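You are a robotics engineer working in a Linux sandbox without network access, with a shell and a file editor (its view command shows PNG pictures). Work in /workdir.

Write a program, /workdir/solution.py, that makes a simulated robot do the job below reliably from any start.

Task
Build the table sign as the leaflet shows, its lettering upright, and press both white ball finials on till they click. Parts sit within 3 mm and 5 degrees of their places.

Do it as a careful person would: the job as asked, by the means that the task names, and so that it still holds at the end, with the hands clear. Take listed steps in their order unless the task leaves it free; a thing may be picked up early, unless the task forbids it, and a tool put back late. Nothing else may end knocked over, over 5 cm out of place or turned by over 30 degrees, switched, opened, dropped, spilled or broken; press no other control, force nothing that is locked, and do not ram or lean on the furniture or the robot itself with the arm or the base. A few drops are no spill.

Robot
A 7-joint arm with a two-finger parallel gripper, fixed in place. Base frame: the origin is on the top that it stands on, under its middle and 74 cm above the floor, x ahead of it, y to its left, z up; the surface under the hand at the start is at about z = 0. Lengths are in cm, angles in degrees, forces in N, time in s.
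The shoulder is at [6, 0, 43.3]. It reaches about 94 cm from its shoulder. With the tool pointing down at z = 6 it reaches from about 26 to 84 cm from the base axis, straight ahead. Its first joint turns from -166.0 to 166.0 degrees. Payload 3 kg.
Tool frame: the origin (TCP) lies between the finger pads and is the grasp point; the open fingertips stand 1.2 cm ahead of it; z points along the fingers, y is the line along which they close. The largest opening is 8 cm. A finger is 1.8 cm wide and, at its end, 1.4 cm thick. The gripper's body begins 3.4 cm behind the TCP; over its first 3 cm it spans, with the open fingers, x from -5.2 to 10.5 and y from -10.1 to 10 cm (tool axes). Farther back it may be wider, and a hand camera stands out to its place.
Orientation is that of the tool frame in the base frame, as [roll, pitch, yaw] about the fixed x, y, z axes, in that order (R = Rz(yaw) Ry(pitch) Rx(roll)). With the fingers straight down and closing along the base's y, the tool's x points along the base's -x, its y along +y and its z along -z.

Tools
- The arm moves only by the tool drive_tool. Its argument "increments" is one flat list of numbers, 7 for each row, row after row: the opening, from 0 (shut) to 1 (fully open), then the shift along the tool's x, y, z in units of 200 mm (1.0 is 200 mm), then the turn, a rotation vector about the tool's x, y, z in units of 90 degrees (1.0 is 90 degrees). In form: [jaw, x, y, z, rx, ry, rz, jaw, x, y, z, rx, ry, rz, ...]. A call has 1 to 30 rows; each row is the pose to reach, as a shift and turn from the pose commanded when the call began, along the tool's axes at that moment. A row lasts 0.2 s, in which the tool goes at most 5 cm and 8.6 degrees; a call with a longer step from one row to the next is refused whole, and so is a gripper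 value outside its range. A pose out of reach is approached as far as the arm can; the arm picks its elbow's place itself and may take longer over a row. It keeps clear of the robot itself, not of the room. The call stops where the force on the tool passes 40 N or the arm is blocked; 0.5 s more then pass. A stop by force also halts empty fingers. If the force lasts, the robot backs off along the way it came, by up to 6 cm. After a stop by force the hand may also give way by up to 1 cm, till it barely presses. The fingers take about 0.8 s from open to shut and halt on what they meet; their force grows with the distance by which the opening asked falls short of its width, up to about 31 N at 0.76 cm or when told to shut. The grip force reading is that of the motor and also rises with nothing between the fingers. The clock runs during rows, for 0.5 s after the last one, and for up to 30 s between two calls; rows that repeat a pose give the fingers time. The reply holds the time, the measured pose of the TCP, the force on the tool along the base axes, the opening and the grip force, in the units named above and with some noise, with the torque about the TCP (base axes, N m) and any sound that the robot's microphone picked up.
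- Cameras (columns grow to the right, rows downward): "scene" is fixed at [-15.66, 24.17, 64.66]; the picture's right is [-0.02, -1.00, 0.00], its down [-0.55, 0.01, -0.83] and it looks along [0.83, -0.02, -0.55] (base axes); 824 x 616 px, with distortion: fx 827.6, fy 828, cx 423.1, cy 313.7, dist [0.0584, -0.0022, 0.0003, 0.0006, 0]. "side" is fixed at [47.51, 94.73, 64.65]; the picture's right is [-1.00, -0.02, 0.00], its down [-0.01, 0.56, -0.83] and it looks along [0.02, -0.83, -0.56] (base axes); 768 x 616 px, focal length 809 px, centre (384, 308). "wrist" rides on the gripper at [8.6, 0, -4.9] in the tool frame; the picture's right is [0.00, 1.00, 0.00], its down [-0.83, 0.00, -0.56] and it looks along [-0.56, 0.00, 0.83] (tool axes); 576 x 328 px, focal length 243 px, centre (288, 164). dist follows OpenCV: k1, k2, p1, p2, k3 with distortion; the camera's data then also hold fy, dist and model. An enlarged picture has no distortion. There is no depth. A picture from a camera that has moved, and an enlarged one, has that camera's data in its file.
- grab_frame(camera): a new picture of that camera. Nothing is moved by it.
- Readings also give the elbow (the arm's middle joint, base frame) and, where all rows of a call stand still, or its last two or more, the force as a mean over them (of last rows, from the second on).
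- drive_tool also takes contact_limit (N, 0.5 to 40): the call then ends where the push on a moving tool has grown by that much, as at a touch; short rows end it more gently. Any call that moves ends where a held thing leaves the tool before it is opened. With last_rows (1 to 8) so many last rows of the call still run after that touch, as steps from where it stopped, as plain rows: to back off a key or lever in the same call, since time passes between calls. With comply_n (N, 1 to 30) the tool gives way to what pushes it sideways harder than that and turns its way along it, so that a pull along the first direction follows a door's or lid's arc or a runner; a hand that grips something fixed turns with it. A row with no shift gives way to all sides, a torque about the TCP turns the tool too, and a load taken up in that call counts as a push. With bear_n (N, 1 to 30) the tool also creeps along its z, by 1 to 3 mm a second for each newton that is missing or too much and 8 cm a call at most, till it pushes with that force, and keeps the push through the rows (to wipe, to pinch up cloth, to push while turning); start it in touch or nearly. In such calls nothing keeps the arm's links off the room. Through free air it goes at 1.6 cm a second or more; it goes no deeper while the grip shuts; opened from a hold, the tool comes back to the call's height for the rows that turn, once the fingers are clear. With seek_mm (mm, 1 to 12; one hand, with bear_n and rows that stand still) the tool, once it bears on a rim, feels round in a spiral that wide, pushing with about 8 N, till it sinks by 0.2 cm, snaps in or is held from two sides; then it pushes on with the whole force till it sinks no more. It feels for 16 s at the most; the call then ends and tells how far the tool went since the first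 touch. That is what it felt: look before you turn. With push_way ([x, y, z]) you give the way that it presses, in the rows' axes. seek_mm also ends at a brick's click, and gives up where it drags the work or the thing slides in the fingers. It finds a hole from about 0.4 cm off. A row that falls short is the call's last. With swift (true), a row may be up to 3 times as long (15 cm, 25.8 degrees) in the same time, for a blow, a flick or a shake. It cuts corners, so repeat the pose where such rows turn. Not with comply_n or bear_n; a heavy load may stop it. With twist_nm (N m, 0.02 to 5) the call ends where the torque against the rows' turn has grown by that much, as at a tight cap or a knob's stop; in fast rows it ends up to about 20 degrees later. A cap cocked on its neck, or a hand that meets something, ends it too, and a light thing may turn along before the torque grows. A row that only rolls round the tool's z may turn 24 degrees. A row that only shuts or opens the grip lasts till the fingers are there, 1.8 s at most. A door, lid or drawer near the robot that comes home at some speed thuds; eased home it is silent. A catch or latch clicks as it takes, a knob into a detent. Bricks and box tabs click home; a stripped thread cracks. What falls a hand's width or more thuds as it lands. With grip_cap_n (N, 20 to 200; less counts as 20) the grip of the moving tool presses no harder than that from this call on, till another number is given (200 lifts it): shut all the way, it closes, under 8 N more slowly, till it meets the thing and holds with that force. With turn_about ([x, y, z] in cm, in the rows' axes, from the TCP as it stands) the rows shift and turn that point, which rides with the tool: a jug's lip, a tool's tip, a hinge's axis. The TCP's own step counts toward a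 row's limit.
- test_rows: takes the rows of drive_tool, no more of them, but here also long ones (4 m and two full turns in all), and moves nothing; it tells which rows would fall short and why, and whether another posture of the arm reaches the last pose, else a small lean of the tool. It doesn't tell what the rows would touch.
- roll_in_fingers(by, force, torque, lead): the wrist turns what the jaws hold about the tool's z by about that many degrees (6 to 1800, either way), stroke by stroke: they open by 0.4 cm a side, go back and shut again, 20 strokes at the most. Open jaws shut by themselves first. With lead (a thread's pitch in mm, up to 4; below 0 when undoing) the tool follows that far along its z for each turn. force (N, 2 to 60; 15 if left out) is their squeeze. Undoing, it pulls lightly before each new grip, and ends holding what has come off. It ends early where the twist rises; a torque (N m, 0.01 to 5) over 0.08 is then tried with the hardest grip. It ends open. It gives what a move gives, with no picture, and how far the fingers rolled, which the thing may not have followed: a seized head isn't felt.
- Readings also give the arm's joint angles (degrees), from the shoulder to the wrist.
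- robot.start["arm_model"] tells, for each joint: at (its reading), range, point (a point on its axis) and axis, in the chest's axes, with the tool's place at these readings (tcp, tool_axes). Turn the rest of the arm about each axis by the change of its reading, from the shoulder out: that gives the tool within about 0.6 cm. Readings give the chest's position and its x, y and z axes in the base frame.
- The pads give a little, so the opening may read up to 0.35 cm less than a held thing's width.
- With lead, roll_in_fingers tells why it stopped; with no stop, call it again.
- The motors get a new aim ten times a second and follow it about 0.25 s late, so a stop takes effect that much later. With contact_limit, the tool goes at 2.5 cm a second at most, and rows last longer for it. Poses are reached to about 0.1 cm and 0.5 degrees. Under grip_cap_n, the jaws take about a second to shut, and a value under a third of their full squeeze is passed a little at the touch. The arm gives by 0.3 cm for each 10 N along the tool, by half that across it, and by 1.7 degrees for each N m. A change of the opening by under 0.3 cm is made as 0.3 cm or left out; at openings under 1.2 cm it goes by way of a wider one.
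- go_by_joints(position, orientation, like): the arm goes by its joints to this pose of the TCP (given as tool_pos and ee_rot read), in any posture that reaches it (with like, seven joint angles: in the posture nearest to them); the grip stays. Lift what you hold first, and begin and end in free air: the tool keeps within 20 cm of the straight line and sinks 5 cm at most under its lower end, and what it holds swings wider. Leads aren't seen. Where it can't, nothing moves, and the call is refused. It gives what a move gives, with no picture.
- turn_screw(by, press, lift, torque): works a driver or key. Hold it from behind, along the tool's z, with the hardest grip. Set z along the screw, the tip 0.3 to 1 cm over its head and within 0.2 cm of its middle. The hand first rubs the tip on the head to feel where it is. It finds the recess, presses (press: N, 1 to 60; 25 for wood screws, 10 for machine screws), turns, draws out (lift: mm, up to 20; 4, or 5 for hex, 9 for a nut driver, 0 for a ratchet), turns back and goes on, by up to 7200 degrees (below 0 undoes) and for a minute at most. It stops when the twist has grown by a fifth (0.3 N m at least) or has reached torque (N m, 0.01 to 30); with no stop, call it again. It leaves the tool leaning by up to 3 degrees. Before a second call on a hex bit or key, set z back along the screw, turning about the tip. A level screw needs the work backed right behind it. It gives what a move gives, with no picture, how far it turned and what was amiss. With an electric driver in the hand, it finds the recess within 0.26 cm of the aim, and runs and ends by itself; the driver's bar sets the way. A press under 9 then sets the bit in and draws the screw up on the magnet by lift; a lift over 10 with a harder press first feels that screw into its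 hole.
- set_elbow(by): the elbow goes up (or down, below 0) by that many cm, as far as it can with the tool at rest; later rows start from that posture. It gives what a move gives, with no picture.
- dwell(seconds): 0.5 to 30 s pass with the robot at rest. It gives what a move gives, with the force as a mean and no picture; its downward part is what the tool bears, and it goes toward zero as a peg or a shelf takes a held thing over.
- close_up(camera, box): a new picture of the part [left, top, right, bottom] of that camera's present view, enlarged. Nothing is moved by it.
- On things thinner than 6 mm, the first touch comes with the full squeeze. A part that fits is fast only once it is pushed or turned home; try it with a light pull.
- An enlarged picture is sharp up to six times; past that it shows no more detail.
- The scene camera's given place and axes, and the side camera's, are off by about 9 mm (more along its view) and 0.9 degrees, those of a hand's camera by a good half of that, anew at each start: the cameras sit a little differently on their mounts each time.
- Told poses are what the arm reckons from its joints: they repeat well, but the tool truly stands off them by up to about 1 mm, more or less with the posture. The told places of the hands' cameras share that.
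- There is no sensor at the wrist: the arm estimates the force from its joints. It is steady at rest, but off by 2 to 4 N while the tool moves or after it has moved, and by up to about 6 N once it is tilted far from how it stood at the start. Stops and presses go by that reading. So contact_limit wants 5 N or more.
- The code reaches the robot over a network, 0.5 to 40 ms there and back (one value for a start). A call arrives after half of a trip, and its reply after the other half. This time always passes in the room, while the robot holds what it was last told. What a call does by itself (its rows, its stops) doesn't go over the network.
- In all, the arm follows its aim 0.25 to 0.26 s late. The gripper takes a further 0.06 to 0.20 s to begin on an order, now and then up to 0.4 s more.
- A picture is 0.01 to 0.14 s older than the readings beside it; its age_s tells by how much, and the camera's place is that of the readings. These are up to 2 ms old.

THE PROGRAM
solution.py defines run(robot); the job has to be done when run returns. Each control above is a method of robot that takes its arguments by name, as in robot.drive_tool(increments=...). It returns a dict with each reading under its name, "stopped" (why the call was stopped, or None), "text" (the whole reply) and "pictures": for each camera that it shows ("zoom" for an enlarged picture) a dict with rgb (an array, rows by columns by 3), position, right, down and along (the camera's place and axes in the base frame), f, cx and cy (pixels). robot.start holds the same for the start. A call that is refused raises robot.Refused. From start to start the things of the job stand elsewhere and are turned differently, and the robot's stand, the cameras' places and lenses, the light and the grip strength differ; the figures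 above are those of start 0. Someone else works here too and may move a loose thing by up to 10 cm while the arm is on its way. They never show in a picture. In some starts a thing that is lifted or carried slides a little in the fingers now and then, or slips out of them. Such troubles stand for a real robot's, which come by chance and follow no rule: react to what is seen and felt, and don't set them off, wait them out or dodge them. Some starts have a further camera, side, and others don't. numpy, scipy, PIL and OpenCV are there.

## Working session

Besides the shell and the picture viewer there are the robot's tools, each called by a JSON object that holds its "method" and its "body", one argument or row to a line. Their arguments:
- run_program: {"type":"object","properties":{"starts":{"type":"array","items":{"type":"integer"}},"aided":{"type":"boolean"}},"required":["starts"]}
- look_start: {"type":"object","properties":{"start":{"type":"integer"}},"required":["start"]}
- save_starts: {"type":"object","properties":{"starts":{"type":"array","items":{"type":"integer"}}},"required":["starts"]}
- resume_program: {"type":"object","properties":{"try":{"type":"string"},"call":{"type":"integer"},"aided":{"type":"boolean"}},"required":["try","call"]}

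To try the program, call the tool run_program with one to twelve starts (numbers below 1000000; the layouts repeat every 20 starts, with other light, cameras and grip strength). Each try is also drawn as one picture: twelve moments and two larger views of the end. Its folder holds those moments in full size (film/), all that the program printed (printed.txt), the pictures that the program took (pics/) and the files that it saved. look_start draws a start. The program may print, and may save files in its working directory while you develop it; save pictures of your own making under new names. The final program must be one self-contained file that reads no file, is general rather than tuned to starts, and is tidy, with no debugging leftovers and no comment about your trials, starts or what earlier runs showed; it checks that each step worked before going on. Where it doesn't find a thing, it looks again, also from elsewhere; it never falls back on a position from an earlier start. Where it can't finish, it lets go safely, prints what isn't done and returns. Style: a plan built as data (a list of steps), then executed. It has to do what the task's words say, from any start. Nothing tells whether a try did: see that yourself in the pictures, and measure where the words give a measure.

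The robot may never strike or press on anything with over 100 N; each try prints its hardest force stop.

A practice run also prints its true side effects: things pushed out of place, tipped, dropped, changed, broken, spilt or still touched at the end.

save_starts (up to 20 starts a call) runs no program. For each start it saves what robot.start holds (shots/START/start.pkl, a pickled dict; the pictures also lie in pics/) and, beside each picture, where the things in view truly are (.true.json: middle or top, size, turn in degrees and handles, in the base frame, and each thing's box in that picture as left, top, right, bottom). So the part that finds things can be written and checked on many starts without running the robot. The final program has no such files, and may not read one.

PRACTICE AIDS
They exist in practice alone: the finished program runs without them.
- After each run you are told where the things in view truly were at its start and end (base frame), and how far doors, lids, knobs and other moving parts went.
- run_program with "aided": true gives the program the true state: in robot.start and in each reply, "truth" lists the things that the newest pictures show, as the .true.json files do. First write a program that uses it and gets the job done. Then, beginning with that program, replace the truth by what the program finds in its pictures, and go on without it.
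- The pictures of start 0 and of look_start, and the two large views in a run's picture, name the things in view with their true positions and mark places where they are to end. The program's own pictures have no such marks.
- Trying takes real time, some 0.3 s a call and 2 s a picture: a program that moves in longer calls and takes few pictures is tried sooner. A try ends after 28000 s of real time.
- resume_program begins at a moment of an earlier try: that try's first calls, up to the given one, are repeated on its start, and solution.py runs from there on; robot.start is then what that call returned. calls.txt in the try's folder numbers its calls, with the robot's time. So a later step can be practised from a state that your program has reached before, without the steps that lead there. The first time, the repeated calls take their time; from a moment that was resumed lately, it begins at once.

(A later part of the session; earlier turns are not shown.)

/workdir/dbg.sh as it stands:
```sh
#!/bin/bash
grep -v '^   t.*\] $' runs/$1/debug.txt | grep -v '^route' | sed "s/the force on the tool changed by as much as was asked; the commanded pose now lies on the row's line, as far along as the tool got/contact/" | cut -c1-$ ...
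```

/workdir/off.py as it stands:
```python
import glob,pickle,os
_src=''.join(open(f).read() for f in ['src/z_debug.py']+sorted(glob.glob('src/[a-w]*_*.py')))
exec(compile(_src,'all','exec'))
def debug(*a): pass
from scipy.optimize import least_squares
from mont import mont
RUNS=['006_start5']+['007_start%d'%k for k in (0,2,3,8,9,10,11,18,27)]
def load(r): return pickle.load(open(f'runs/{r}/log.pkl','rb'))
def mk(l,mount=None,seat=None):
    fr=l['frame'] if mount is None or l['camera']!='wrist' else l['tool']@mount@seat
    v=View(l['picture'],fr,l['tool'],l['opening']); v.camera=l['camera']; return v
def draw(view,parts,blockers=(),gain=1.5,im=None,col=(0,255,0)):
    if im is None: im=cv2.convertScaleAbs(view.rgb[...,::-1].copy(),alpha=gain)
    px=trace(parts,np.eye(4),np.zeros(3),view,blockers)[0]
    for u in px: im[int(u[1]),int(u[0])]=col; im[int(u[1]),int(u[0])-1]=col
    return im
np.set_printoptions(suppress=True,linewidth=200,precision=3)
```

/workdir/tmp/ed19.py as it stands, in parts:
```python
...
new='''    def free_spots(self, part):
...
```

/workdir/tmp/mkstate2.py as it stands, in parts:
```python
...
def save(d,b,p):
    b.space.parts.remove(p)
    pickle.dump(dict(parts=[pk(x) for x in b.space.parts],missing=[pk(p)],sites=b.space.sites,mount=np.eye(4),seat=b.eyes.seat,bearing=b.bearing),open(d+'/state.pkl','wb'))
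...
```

```bash
cd /workdir && cat src/f_vision.py; grep -n "def pictures" -A22 src/i_scout.py; grep -n "def compare" -A30 src/i_scout.py; ls runs/056_start611/pics | tr '\n' ' ' | sed 's/[0-9]*_[a-z]*\.json//g'; sed -n 55,75p runs/056_start611/calls.txt | cut -c1-150
```

```text
# ---------------------------------------------------------------- pictures

def camera_pose(picture):
    frame = pose(picture["position"])
    axes = np.array([picture["right"], picture["down"], picture["along"]]).T
    frame[:3, :3] = Rotation.from_matrix(axes).as_matrix()
    return frame


def sample(image, pixels):
    """The image's values at pixel positions of shape (rows, columns, 2)."""
    grid = (pixels - 0.5).astype(np.float32)
    return cv2.remap(image, grid[..., 0], grid[..., 1], cv2.INTER_LINEAR, borderMode=cv2.BORDER_CONSTANT)


def doubled(normals):
    """Directions as doubled angles, so that opposite ones are equal."""
    x, y = normals.T
    return np.c_[x * x - y * y, 2 * x * y]


class View:
    """A picture, the pose of its camera, and where the hand was."""

    def __init__(self, picture, frame, tool, opening):
        self.rgb = picture["rgb"]
        self.size = np.array(self.rgb.shape[1::-1])
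        self.focus = np.array([picture["f"], picture.get("fy", picture["f"])])
        self.centre = np.array([picture["cx"], picture["cy"]])
        self.barrel = picture.get("dist", (0.0, 0.0))[:2]
        self.frame, self.tool, self.opening = frame, tool, opening
        self.eye = frame[:3, 3]

    def project(self, points):
        local = (points - self.eye) @ self.frame[:3, :3]
        plane = local[..., :2] / np.maximum(local[..., 2:], 1e-3)
        square = np.minimum((plane ** 2).sum(-1, keepdims=True), 2)
        return self.centre + self.focus * plane * (1 + self.barrel[0] * square + self.barrel[1] * square ** 2)

    def shows(self, pixels, border=0):
        return ((pixels > border) & (pixels < self.size - border)).all(-1)

    def tones(self):
        return cv2.GaussianBlur(np.sqrt(self.rgb.astype(np.float32) + 4), (0, 0), 0.9)

    def warmth(self):
        """High on everything white or wooden, low on the table and on what is dark."""
        return 2 * np.log(self.tones[..., 0]) - 0.8 * np.log(self.tones[..., 2])

    def tint(self):
        """Red against blue, whatever the brightness."""
        return 2 * np.log(self.tones[..., 0] / self.tones[..., 2])

    def slate(self, table):
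        """Near 1 on what is darker and less blue than the table, thin bright strokes left out."""
        ground = np.log(cv2.morphologyEx(self.tones, cv2.MORPH_OPEN, np.ones((7, 7))))
        light, tint = 2 * ground.mean(2), 2 * (ground[..., 0] - ground[..., 2]) - table
        dark = np.median(light[np.abs(tint) < 0.1]) - light
        return np.clip(dark / 0.3 - 0.3, 0, 1) * np.clip(np.minimum(tint / 0.08 - 0.8, (0.75 - tint) / 0.15), 0, 1)

    def tint_at(self, points):
        """The tint where points of shape (rows, columns, 3) show; not a number where they are out of view."""
        pixels = self.project(points)
        return np.where(self.shows(pixels, 1), sample(self.tint, pixels), np.nan)

    def grain(self):
        """The gradient that noise alone gives."""
        return float(np.median(norm(self.tones[:, 2:] - self.tones[:, :-2]))) + 0.01

    def directions(self):
        """Edge directions as doubled angles, of length near 1 on any clear edge."""
        dx, dy = (cv2.Sobel(self.tones, cv2.CV_32F, *axis, scale=0.25) for axis in ((1, 0), (0, 1)))
        xx, yy, xy = (dx * dx).sum(2), (dy * dy).sum(2), (dx * dy).sum(2)
        level = cv2.dilate(xx + yy, np.ones((5, 5))) + (4 * self.grain) ** 2
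        return np.dstack([(xx - yy) / level, 2 * xy / level])

    def edges_near(self, pixels, normals, reach):
        """How far along each normal the nearest clear edge lies, and how clear it is."""
        offsets = np.arange(-reach - 2, reach + 3)
        across = pixels[:, None] + offsets[:, None] * normals[:, None]
        along = normals[:, None, ::-1] * (1, -1)
        profile = np.mean([sample(self.tones, across + k * along) for k in (-1.5, 0, 1.5)], axis=0)
        slope = norm(profile[:, 2:] - profile[:, :-2])
        before, here, after = slope[:, :-2], slope[:, 1:-1], slope[:, 2:]
        offsets = offsets[2:-2]
        peaks = np.where((here >= before) & (here >= after), here, 0)
        best = np.arange(len(pixels)), np.argmax(peaks * np.exp(-(offsets / reach) ** 2 * 1.5), axis=1)
        fine = 0.5 * (before - after)[best] / np.minimum((before - 2 * here + after)[best], -1e-6)
        gaps = offsets[best[1]] + np.clip(fine, -1, 1)
        found = sample(self.directions, across[best[0], best[1] + 2][None])[0]
        parallel = (unit(found) * doubled(normals)).sum(1) > 0.6
        return gaps, parallel * np.clip(peaks[best] / self.grain / 2.5 - 0.6, 0, 1)


# ---------------------------------------------------------------- fitting a shape's edges to pictures

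class Part:
    """A shape and its pose: in the base frame, or in the tool frame while it is held.

    home is where it last stood; bumps are the lines of closing along which the fingers met something there.
    """

    def __init__(self, name, shape, frame, held=False):
        self.name, self.shape, self.frame, self.held = name, shape, frame, held
        self.home, self.mounted, self.bumps = frame, False, []

    def at(self, tool):
        return tool @ self.frame if self.held else self.frame

    def middle(self):
        return carry(self.frame, self.shape.middle)

    def hides(self, eye, points, margin):
        back = inverse(self.frame)
        return self.shape.hides(carry(back, eye), carry(back, points), margin)


Match = namedtuple("Match", "change quality count")
"""A change of pose, the share of the visible edge points that pictures then confirm, and how many there are."""


def fingers(opening, shapes=FINGERS):
    return [Part("finger", shapes[side], pose((0, side * opening / 2, 0)), held=True) for side in (-1, 1)]


def trace(parts, change, pivot, view, blockers):
    """The parts' visible edge points in a view: pixels, normals, and pixel rates for a shift and a turn."""
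    parent = view.tool if parts[0].held else np.eye(4)
    placed = [(part.shape, parent @ change @ part.frame) for part in parts]
    points, tangents = [], []
    for shape, frame in placed:
        keep = shape.facing(carry(inverse(frame), view.eye))
        points.append(carry(frame, shape.points[keep]))
        tangents.append(shape.tangents[keep] @ frame[:3, :3].T)
    points, tangents = np.vstack(points), np.vstack(tangents)
    keep = view.shows(view.project(points), 4)
    points, tangents = points[keep], tangents[keep]
    hiders = [(*item, -0.01) for item in placed] + [(p.shape, p.at(view.tool), 0.06) for p in blockers]
    for shape, frame, margin in hiders:
        back = inverse(frame)
        keep = ~shape.hides(carry(back, view.eye), carry(back, points), margin)
        points, tangents = points[keep], tangents[keep]
    pixels = view.project(points)
    along = view.project(points + 0.01 * tangents) - pixels
    arm = points - carry(parent, pivot)
    moves = [axis + 0 * arm for axis in parent[:3, :3].T]
    moves += [np.radians(np.cross(axis, arm)) for axis in parent[:3, :3].T]
    rates = np.stack([(view.project(points + 0.01 * move) - pixels) * 100 for move in moves], axis=-1)
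    stretch = np.sqrt(norm(along) / max(norm(along).max(initial=0), 1e-9))
    return pixels, unit(along)[:, ::-1] * (1, -1), rates, stretch


def nudge(pivot, step):
    return pose(pivot + step[:3], step[3:]) @ pose(-pivot)


def align(traces, views, spread, random):
    """The shift and turn, within the spread, that lays the traced edges on edges of the same direction."""
    middle, scatter = np.zeros(6), np.diag(spread ** 2)
    best = middle
    for _ in range(7):
        tries = random.multivariate_normal(middle, scatter, 1500)
        tries[0] = best
        score, count = np.zeros(len(tries)), 1e-9
        for (pixels, normals, rates, weight), view in zip(traces, views):
            if len(pixels) < 3:
                continue
            pick = random.permutation(len(pixels))[:160]
            moved = pixels[pick] + np.einsum("nij,kj->kni", rates[pick], tries)
            sway = np.median(np.einsum("kni,ni->kn", moved - pixels[pick], normals[pick]).std(0))
            blur = np.clip(sway / 5, 0.8, 12)
            found = sample(cv2.GaussianBlur(view.directions, (0, 0), blur), moved) * (1 + blur / 2)
            score += (found * doubled(normals[pick])).sum(-1) @ weight[pick]
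            count += weight[pick].sum()
        score = score / count - 0.004 * ((tries / spread) ** 2).sum(1)
        elite = tries[np.argsort(-score)[:40]]
        best, middle = elite[0], elite[:10].mean(0)
        scatter = 0.8 * np.cov(elite.T) + 0.1 * scatter
    return best


def fit(parts, views, spread, blockers, pivot, search=True, enough=0.85):
    """Fits parts, as one rigid body, to the edges in the views.

    spread tells how far it may be off: along and about the axes of the frame that it is given in.
    The search ends at a quality that is enough; without it, only the edges right beside its own are tried.
    """
    spread = np.array(spread, float)
    pivot = np.array(pivot, float)

    def traced(total):
        return [trace(parts, nudge(pivot, total), pivot + total[:3], view, blockers) for view in views]

    def refine(total):
        for reach in (7, 5, 4, 3, 3):
            rows = [(np.einsum("ni,nij->nj", normals, rates), *view.edges_near(pixels, normals, reach), weight,
                     norm(rates[:, 0, :3]))
                    for (pixels, normals, rates, weight), view in zip(traced(total), views) if len(pixels)]
            if sum(len(row[0]) for row in rows) < 10:
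                return Match(np.zeros(6), 0.0, 0.0)
            rates, gaps, clear, weight, scale = (np.concatenate(column) for column in zip(*rows))
            step = np.zeros(6)
            for _ in range(5):
                left = gaps - rates @ step
                trust = 0.3 * weight * clear / (1 + (left / (reach / 4)) ** 2)
                square = (rates.T * trust) @ rates + np.diag(spread ** -2)
                step = np.linalg.solve(square, (rates.T * trust) @ gaps - total / spread ** 2)
            total = total + step
        confirmed = np.minimum(3 * clear, 1) / (1 + (left / np.clip(0.025 * scale, 1.3, 2.5)) ** 4)
        return Match(total, np.average(confirmed, weights=weight), weight.sum())

    random = np.random.default_rng(0)
    best = refine(np.zeros(6))
    for anew in (True, False, True, False) if search else ():
        middle = np.zeros(6) if anew else best.change
        guess = middle + align(traced(middle), views, spread if anew else spread / 3, random)
        best = max(best, refine(guess), key=lambda match: match.quality)
        if best.quality > enough:
            break
    return best._replace(change=nudge(pivot, best.change))
121:    def pictures(self, part, *spots, slack=0.7):
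122-        """Enlarged pictures of some spots on a part, or of all of it."""
123-        frame = part.at(self.hand.tool)
124-        TAG[0] = part.name + ("-held" if part.held else "")  # DEBUG
125-        views = [self.eyes.close(carry(frame, spot), slack) for spot in spots or [part.shape.corners]]
126-        return [view for view in views if view]
127-
128-    def compare(self, parts, views, spread, search=True):
129-        others = [part for part in self.space.parts if part not in parts] + fingers(self.hand.opening)
130-        match = fit(parts, views, spread, others, (0, 0, 0.4) if parts[0].held else parts[0].middle(), search)
131-        search and debug("fit", [p.name for p in parts], "held" * parts[0].held, "q %.2f" % match.quality, np.round((match.change @ parts[0].frame - parts[0].frame)[:3, 3], 2), np.round(turn_of(match.change), 1), "->", show((self.hand.tool if parts[0].held else np.eye(4)) @ match.change @ parts[0].frame), "n%d L%d" % (match.count, len(LOG)))  # DEBUG
132-        return match
133-
134-    def measure(self, parts, views, spread, least=0.6):
135-        """Moves the parts to where the views show them. Tells whether they do show them."""
136-        match = self.compare(parts, views, spread)
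137-        if match.quality >= least:
138-            for part in parts:
139-                part.frame = match.change @ part.frame
140-        return match.quality >= least
141-
142-    def see_fingers(self, slack):
143-        """Moves the wrist camera's seat to where its view of the fingers puts it. Tells how well they then fit."""
128:    def compare(self, parts, views, spread, search=True):
129-        others = [part for part in self.space.parts if part not in parts] + fingers(self.hand.opening)
130-        match = fit(parts, views, spread, others, (0, 0, 0.4) if parts[0].held else parts[0].middle(), search)
131-        search and debug("fit", [p.name for p in parts], "held" * parts[0].held, "q %.2f" % match.quality, np.round((match.change @ parts[0].frame - parts[0].frame)[:3, 3], 2), np.round(turn_of(match.change), 1), "->", show((self.hand.tool if parts[0].held else np.eye(4)) @ match.change @ parts[0].frame), "n%d L%d" % (match.count, len(LOG)))  # DEBUG
132-        return match
133-
134-    def measure(self, parts, views, spread, least=0.6):
135-        """Moves the parts to where the views show them. Tells whether they do show them."""
136-        match = self.compare(parts, views, spread)
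137-        if match.quality >= least:
138-            for part in parts:
139-                part.frame = match.change @ part.frame
140-        return match.quality >= least
141-
142-    def see_fingers(self, slack):
143-        """Moves the wrist camera's seat to where its view of the fingers puts it. Tells how well they then fit."""
144-        hand, eyes = self.hand, self.eyes
145-        views = [view for finger in fingers(hand.opening)
146-                 for view in self.pictures(finger, finger.shape.solids[0], slack=slack)]
147-        spread = (0.6, 0.4, 0.6, 0.5, 0.5, 0.5)
148-        match = fit(fingers(hand.opening, FINGER_LINES), views, spread, (), eyes.seat[:3, 3], enough=0.93)
149-        eyes.seat = inverse(match.change) @ eyes.seat
150-        debug("mount q %.3f n %d" % match[1:], eyes.seat[:3, 3].round(3), turn_of(inverse(match.change)).round(2))  # DEBUG
151-        return match.quality
152-
153-    def calibrate(self):
154-        """Learns how the wrist camera sits: first roughly where, then closely. Tells whether it did."""
155-        eyes, told = self.eyes, self.eyes.seat
156-        self.hand.set_opening(MAX_OPENING)
157-        for guess in ((0, 0, 0), (0, 0, 1), (0, 0, -1), (-1, 0, 0.5), (1, 0, -0.5)):
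158-            eyes.seat = shifted(told, guess)
 000_scene.png  000_side.png  000_wrist.png  001_scene.png  015_wrist.png  017_zoom.png  018_zoom.png  019_zoom.png  020_zoom.png  021_wrist.png  023_zoom.png  024_zoom.png  025_zoom.png  034_wrist.png  042_wrist.png  043_scene.png  044_wrist.png  045_zoom.png  053_wrist.png  054_zoom.png  055_scene.png  067_wrist.png  068_scene.png  069_scene.png  079_zoom.png  080_zoom.png  090_zoom.png  091_zoom.png  092_zoom.png  093_wrist.png  101_zoom.png  102_zoom.png  103_zoom.png  104_wrist.png  105_zoom.png  106_wrist.png  111_zoom.png  112_zoom.png  113_zoom.png  114_wrist.png  115_zoom.png  116_wrist.png  133_zoom.png  134_wrist.png  135_scene.png  144_zoom.png  145_zoom.png  154_zoom.png  155_zoom.png  156_zoom.png  157_wrist.png  158_scene.png  159_wrist.png  183_zoom.png  190_zoom.png  199_zoom.png  200_wrist.png  209_zoom.png  210_zoom.png  219_zoom.png  220_zoom.png  221_zoom.png  222_wrist.png  231_zoom.png  232_zoom.png  233_zoom.png  234_wrist.png  235_zoom.png  236_wrist.png  240_zoom.png  241_zoom.png  242_zoom.png  243_wrist.png  244_zoom.png  245_wrist.png  261_zoom.png  262_wrist.png  263_scene.png  271_zoom.png  280_zoom.png  281_zoom.png  282_zoom.png  283_zoom.png  284_wrist.png  293_zoom.png  294_zoom.png  295_zoom.png  296_zoom.png  297_wrist.png  298_zoom.png  299_wrist.png  302_zoom.png  303_zoom.png  304_zoom.png  305_zoom.png  306_wrist.png  307_zoom.png  308_wrist.png  325_zoom.png  326_zoom.png  327_zoom.png  328_zoom.png  329_wrist.png  330_zoom.png  331_wrist.png  348_zoom.png  349_zoom.png  350_zoom.png  351_zoom.png  352_wrist.png  353_zoom.png  354_wrist.png  371_zoom.png  372_zoom.png  373_zoom.png  374_zoom.png  375_wrist.png  376_zoom.png  377_wrist.png  394_zoom.png  395_zoom.png  396_zoom.png  397_zoom.png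  398_wrist.png  399_zoom.png  400_wrist.png  417_zoom.png  418_zoom.png  419_zoom.png  420_zoom.png  421_wrist.png  422_zoom.png  423_wrist.png  438_scene.png  439_wrist.png  463_zoom.png  471_zoom.png  479_zoom.png  480_wrist.png  488_zoom.png  497_zoom.png  498_zoom.png  499_zoom.png  500_zoom.png  501_wrist.png  509_zoom.png  510_zoom.png  511_zoom.png  512_zoom.png  513_wrist.png  514_zoom.png  515_wrist.png  518_zoom.png  519_zoom.png  520_zoom.png  521_zoom.png  522_wrist.png  523_zoom.png  524_wrist.png  544_zoom.png  545_wrist.png  546_scene.png  554_zoom.png  562_zoom.png  563_wrist.png  573_zoom.png  574_wrist.png  575_zoom.png  576_wrist.png  579_zoom.png  580_wrist.png  581_zoom.png  582_wrist.png  583_zoom.png  598_zoom.png  599_wrist.png  600_scene.png  601_scene.png  609_zoom.png  617_zoom.png  618_wrist.png  626_zoom.png  627_wrist.png  628_zoom.png  629_wrist.png  633_zoom.png  634_wrist.png  635_zoom.png  636_wrist.png  637_zoom.png  652_zoom.png  653_wrist.png  654_scene.png  655_scene.png  662_zoom.png  669_zoom.png  677_zoom.png  678_scene.png 55 88.1 s dwell
56 88.8 s drive_tool
57 89.8 s dwell
58 89.8 s grab_frame
59 114.0 s grab_frame
60 132.7 s grab_frame
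61 135.4 s drive_tool
62 141.2 s drive_tool
63 142.6 s drive_tool
64 143.6 s dwell
65 144.7 s drive_tool
66 145.7 s dwell
67 146.4 s drive_tool
68 147.4 s dwell
69 147.5 s close_up
70 147.5 s close_up
71 153.1 s drive_tool
72 155.4 s drive_tool
73 156.4 s dwell
74 157.1 s drive_tool
75 158.8 s drive_tool
```

```bash
cd /workdir && python3 -c "
from PIL import Image
fs=['280','281','282','283','293','294','295','296']
ims=[Image.open(f'runs/056_start611/pics/{f}_zoom.png') for f in fs]
w,h=ims[0].size
print(w,h)
M=Image.new('RGB',(w*4//2*1,h*2//2*1))
M=Image.new('RGB',(w*2,h*4))
for i,im in enumerate(ims): M.paste(im,((i//4)*w,(i%4)*h))
M.save('tmp/m.png')
"; cat tmp/rep.py | head -40
```

```text
576 328
exec(open('off.py').read())
import json,time
S0=pickle.load(open('shots/0/start.pkl','rb'))
t0=pose(S0['tool_pos']); t0[:3,:3]=Rotation.from_euler('xyz',S0['ee_rot'],degrees=True).as_matrix()
NOM=inverse(t0)@camera_pose(S0['pictures']['wrist'])
def pic(run,n):
    f=glob.glob(f'runs/{run}/pics/{n:03d}_[zw]*.json')[0]; j=json.load(open(f))
    j['rgb']=cv2.imread(f[:-4]+'png')[...,::-1].copy(); return j
def vw(run,n,seat,opening):
    j=pic(run,n); tool=camera_pose(j)@inverse(NOM); return View(j,tool@seat,tool,opening)
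def calib(run,ns):
    views=[vw(run,n,NOM,7.99) for n in ns]
    m=fit(fingers(7.99,FINGER_LINES),views,(0.6,0.4,0.6,0.5,0.5,0.5),(),NOM[:3,3]); print('calib',m.quality)
    return inverse(m.change)@NOM
```

View /workdir/tmp/m.png

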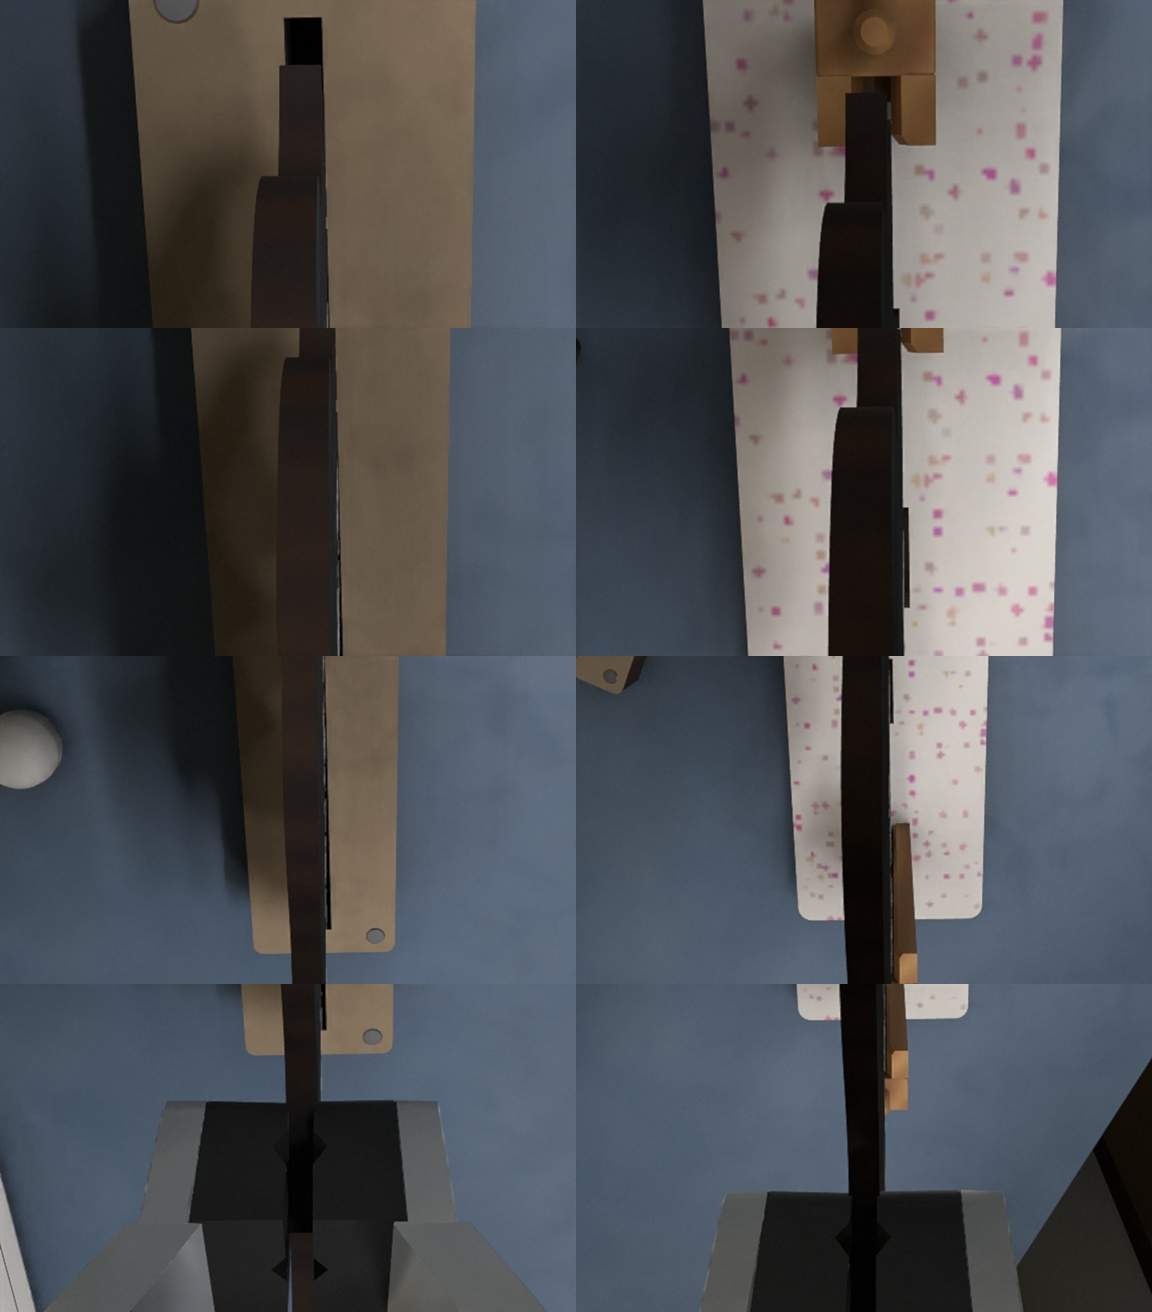

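```bash
cd /workdir && ./dbg.sh 056_start552 | grep -v '^lower to [0-9]*\.[0-9]* free True' | cut -c1-170 | awk '/slide the board/{f=1} /put the first finial/{f=0} f' | head -70; ./dbg.sh 056_start552 | grep 'mount q'
```

```text
===== slide the board down the grooves [('foot', [8.1, 58.8, 1.6], 175.0, 0), ('post', [14.8, 58.3, 8.7], -5.0, 0), ('post', [1.5, 59.4, 8.7], 175.0, 0), ('board', [27.5,
best grip board 5.0 ([0.0, 0.0, 4.3], [-0.0, -170.0, -0.0])
elbow 1.3 1.3
fit ['board']  q 0.81 [-0.07  0.06 -0.  ] [ 0.  -0.  -0.1] -> ([27.5, 37.0, 7.21], [-0.0, 0.0, 89.9]) n328 L46
fit ['board'] held q 0.69 [ 0.29 -0.05  0.43] [ 0.   3.4 -0.2] -> ([27.57, 36.61, 11.82], [-2.6, 2.7, 89.9]) n247 L50
fit ['board'] held q 0.84 [-0.03  0.    0.35] [ 0.  -0.3 -0. ] -> ([27.57, 36.58, 11.48], [-2.4, 2.5, 89.9]) n765 L54
fit ['board'] held q 0.82 [ 0.02 -0.01 -0.16] [-0.  -2.9  0.1] -> ([27.58, 36.59, 11.64], [-0.2, 0.2, 89.8]) n364 L58
TRUTH [('board', [27.5, 37.1, 10.6], -90.0, 0)]
fit ['board'] held q 0.79 [-0.26  0.03 -0.05] [-0.3 -2.5  0.1] -> ([7.81, 58.91, 26.42], [3.6, 0.1, 175.1]) n237 L62
TRUTH [('board', [7.6, 58.9, 25.4], -5.0, 0)]
fit ['foot', 'post', 'post']  q 0.94 [0.1  0.02 0.  ] [ 0.   0.  -0.1] -> ([8.22, 58.88, 0.0], [0.0, -0.0, 175.1]) n261 L63
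TRUTH [('foot', [8.1, 58.8, 1.6], 175.0, 0)]
fit ['board'] held q 0.83 [-0.13 -0.   -0.15] [ 0.  -1.2  0. ] -> ([8.01, 58.89, 21.64], [2.8, -0.2, 174.8]) n374 L67
TRUTH [('board', [8.0, 58.9, 20.5], -5.0, 2)]
fit ['foot', 'post', 'post']  q 0.93 [-0.02  0.01  0.  ] [0. 0. 0.] -> ([8.2, 58.89, 0.0], [0.0, -0.0, 175.1]) n253 L68
TRUTH [('foot', [8.1, 58.8, 1.6], 175.0, 0)]
   t 366.4 p [7.9, 58.91, 15.28] F [0.7, -0.5, 0.9] w 0.3 q [102, 34, -12, 116, -13, 32, -72] ["stopped in row 4: contact"]
lower to -0.8 free False left [-0.    0.05  1.41] [ 0.1  0.2 -0.1]
fit ['board'] held q 0.87 [-0.   -0.01  0.  ] [-0.1  1.6  0.2] -> ([8.18, 58.81, 21.46], [-2.9, 0.3, 174.9]) n376 L72
TRUTH [('board', [8.2, 58.8, 20.3], -5.0, 4)]
fit ['foot', 'post', 'post']  q 0.94 [-0.01 -0.03  0.  ] [ 0.   0.  -0.1] -> ([8.18, 58.86, 0.01], [0.0, -0.0, 175.1]) n249 L73
TRUTH [('foot', [8.1, 58.8, 1.6], 175.0, 0)]
   t 392.1 p [7.98, 58.8, 15.15] F [-0.7, -0.5, 1.2] w 0.3 q [100, 34, -10, 117, -12, 31, -74] ["stopped in row 4: contact"]
lower to -0.8 free False left [-0.1   0.03  1.26] [-0.2 -0.3  0.4]
fit ['board'] held q 0.87 [-0.   -0.   -0.04] [ 0.  -0.2 -0. ] -> ([8.18, 58.84, 21.51], [0.2, 0.3, 175.0]) n374 L77
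TRUTH [('board', [8.1, 58.8, 20.3], -5.0, 2)]
fit ['foot', 'post', 'post']  q 0.94 [-0.02  0.01  0.  ] [0.  0.  0.1] -> ([8.17, 58.87, 0.01], [0.0, -0.0, 175.1]) n254 L78
TRUTH [('foot', [8.1, 58.8, 1.6], 175.0, 0)]
   t 418.1 p [7.88, 58.8, 15.16] F [-0.7, -0.1, 1.3] w 0.3 q [99, 34, -9, 117, -14, 32, -71] ["stopped in row 3: contact"]
lower to -0.8 free False left [-0.02 -0.    1.32] [-0.1  0.2 -0.2]
fit ['board'] held q 0.89 [-0.01  0.    0.02] [-0.   0.1  0. ] -> ([8.19, 58.87, 21.5], [0.1, 0.2, 175.0]) n377 L82
TRUTH [('board', [8.1, 58.8, 20.3], -5.0, 2)]
fit ['foot', 'post', 'post']  q 0.96 [ 0.01  0.01 -0.  ] [ 0.  0. -0.] -> ([8.18, 58.88, 0.0], [0.0, -0.0, 175.1]) n255 L83
TRUTH [('foot', [8.1, 58.8, 1.6], 175.0, 0)]
   t 444.2 p [8.14, 58.91, 15.15] F [0.3, 0.9, 2.1] w 0.3 q [97, 34, -8, 116, -15, 32, -72] ["stopped in row 3: contact"]
lower to -0.8 free False left [-0.02  0.09  1.28] [ 0.1 -0.2 -0.1]
fit ['board'] held q 0.90 [-0.   -0.   -0.01] [ 0.  -0.1  0. ] -> ([8.13, 58.77, 21.46], [-0.0, -0.1, 175.4]) n376 L87
TRUTH [('board', [8.1, 58.7, 20.3], -4.0, 2)]
fit ['foot', 'post', 'post']  q 0.92 [-0.01 -0.    0.  ] [0. 0. 0.] -> ([8.17, 58.88, 0.0], [0.0, -0.0, 175.1]) n253 L88
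TRUTH [('foot', [8.1, 58.8, 1.6], 175.0, 0)]
   t 470.7 p [7.99, 58.68, 15.17] F [-0.1, -0.2, 0.4] w 0.3 q [97, 33, -7, 117, -17, 32, -70] ["stopped in row 3: contact"]
lower to -0.8 free False left [-0.02 -0.01  1.32] [-0.2  0.   0.1]
fit ['board'] held q 0.85 [ 0.02 -0.01 -0.09] [ 0.1 -0.2 -0. ] -> ([8.15, 58.87, 21.59], [0.2, -0.2, 174.9]) n239 L92
TRUTH [('board', [8.1, 58.8, 20.3], -5.0, 2)]
fit ['foot', 'post', 'post']  q 0.93 [-0.01 -0.02 -0.  ] [ 0.  0. -0.] -> ([8.16, 58.85, 0.0], [0.0, -0.0, 175.1]) n255 L93
TRUTH [('foot', [8.1, 58.8, 1.6], 175.0, 0)]
   t 500.5 p [8.02, 58.89, 15.14] F [0.8, -0.2, 1.7] w 0.3 q [95, 34, -6, 116, -18, 32, -70] ["stopped in row 3: contact"]
lower to -0.8 free False left [-0.02  0.01  1.38] [-0.  -0.2  0.3]
TROUBLE the board does not go in [('foot', [8.1, 58.8, 1.6], 175.0, 0), ('post', [14.7, 58.3, 8.7], -5.0, 0), ('post', [1.5, 59.4, 8.7], 175.0, 0), ('board', [8.2, 58.8, 
   t 524.9 p [27.43, 37.11, 13.17] F [0.4, -0.3, 1.1] w 0.3 q [79, 23, -16, 142, 0, 28, -27] ["stopped in row 18: contact"]
fit ['board']  q 0.69 [-0.08 -0.18 -0.03] [-0.2  0.5  0.1] -> ([27.42, 36.82, 7.17], [0.2, 0.5, 90.0]) n1361 L96
fit ['board']  q 0.88 [0.06 0.08 0.01] [ 0. -0. -0.] -> ([27.48, 36.89, 7.19], [0.2, 0.5, 90.0]) n448 L96
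fit ['board']  q 0.87 [-0.01 -0.02  0.01] [ 0. -0. -0.] -> ([27.41, 36.8, 7.18], [0.2, 0.5, 90.0]) n502 L96
fit ['board']  q 0.92 [-0.02  0.07 -0.01] [-0. -0. -0.] -> ([27.4, 36.89, 7.17], [0.2, 0.5, 90.0]) n416 L96
fit ['board']  q 0.92 [0.03 0.   0.  ] [ 0.  -0.4 -0.1] -> ([27.45, 36.82, 7.17], [-0.0, 0.2, 89.9]) n1367 L96
EXAMINED board q 0.92 [27.45 36.82  7.17] lean 0 [(0, 643)] [('board', [27.5, 36.8, 7.2], -90.0, 0)]
lettering [1.25 0.11 0.22 0.25]
best grip board 5.8 ([-0.0, 0.0, 4.3], [-0.0, -170.0, -0.0])
elbow 1.3 1.3
fit ['board']  q 0.88 [ 0.02 -0.03  0.  ] [-0.  -0.  -0.1] -> ([27.47, 36.79, 7.18], [-0.0, 0.2, 89.8]) n258 L97
fit ['board'] held q 0.91 [0.04 0.   0.06] [0.  1.1 0.1] -> ([27.44, 36.69, 12.16], [-1.0, 1.1, 90.1]) n366 L101
TRUTH [('board', [27.4, 36.8, 12.2], -90.0, 0)]
fit ['board'] held q 0.86 [-0.08 -0.   -0.13] [-0.  -1.6  0. ] -> ([8.3, 58.81, 26.53], [0.1, -2.0, -5.4]) n364 L105
TRUTH [('board', [8.3, 58.8, 26.5], 175.0, 1)]
fit ['foot', 'post', 'post']  q 0.96 [-0.03 -0.02  0.  ] [-0.  0.  0.] -> ([8.12, 58.83, 0.0], [0.0, -0.0, 175.1]) n268 L106
TRUTH [('foot', [8.1, 58.8, 1.6], 175.0, 0)]
fit ['board'] held q 0.89 [ 0. -0. -0.] [0. 0. 0.] -> ([8.07, 58.87, 21.53], [0.3, 0.3, -4.8]) n369 L110
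TRUTH [('board', [8.1, 58.9, 21.5], 175.0, 1)]
fit ['foot', 'post', 'post']  q 0.95 [-0.02 -0.02  0.  ] [-0.   0.  -0.1] -> ([8.11, 58.81, 0.01], [0.0, -0.0, 175.1]) n257 L111
TRUTH [('foot', [8.1, 58.8, 1.6], 175.0, 0)]
mount q 0.981 n 288 [ 8.094 -0.227 -4.449] [-0.05  0.01 -0.3 ]
mount q 0.984 n 288 [ 8.091 -0.257 -4.455] [-0.12  0.05 -0.44]
```

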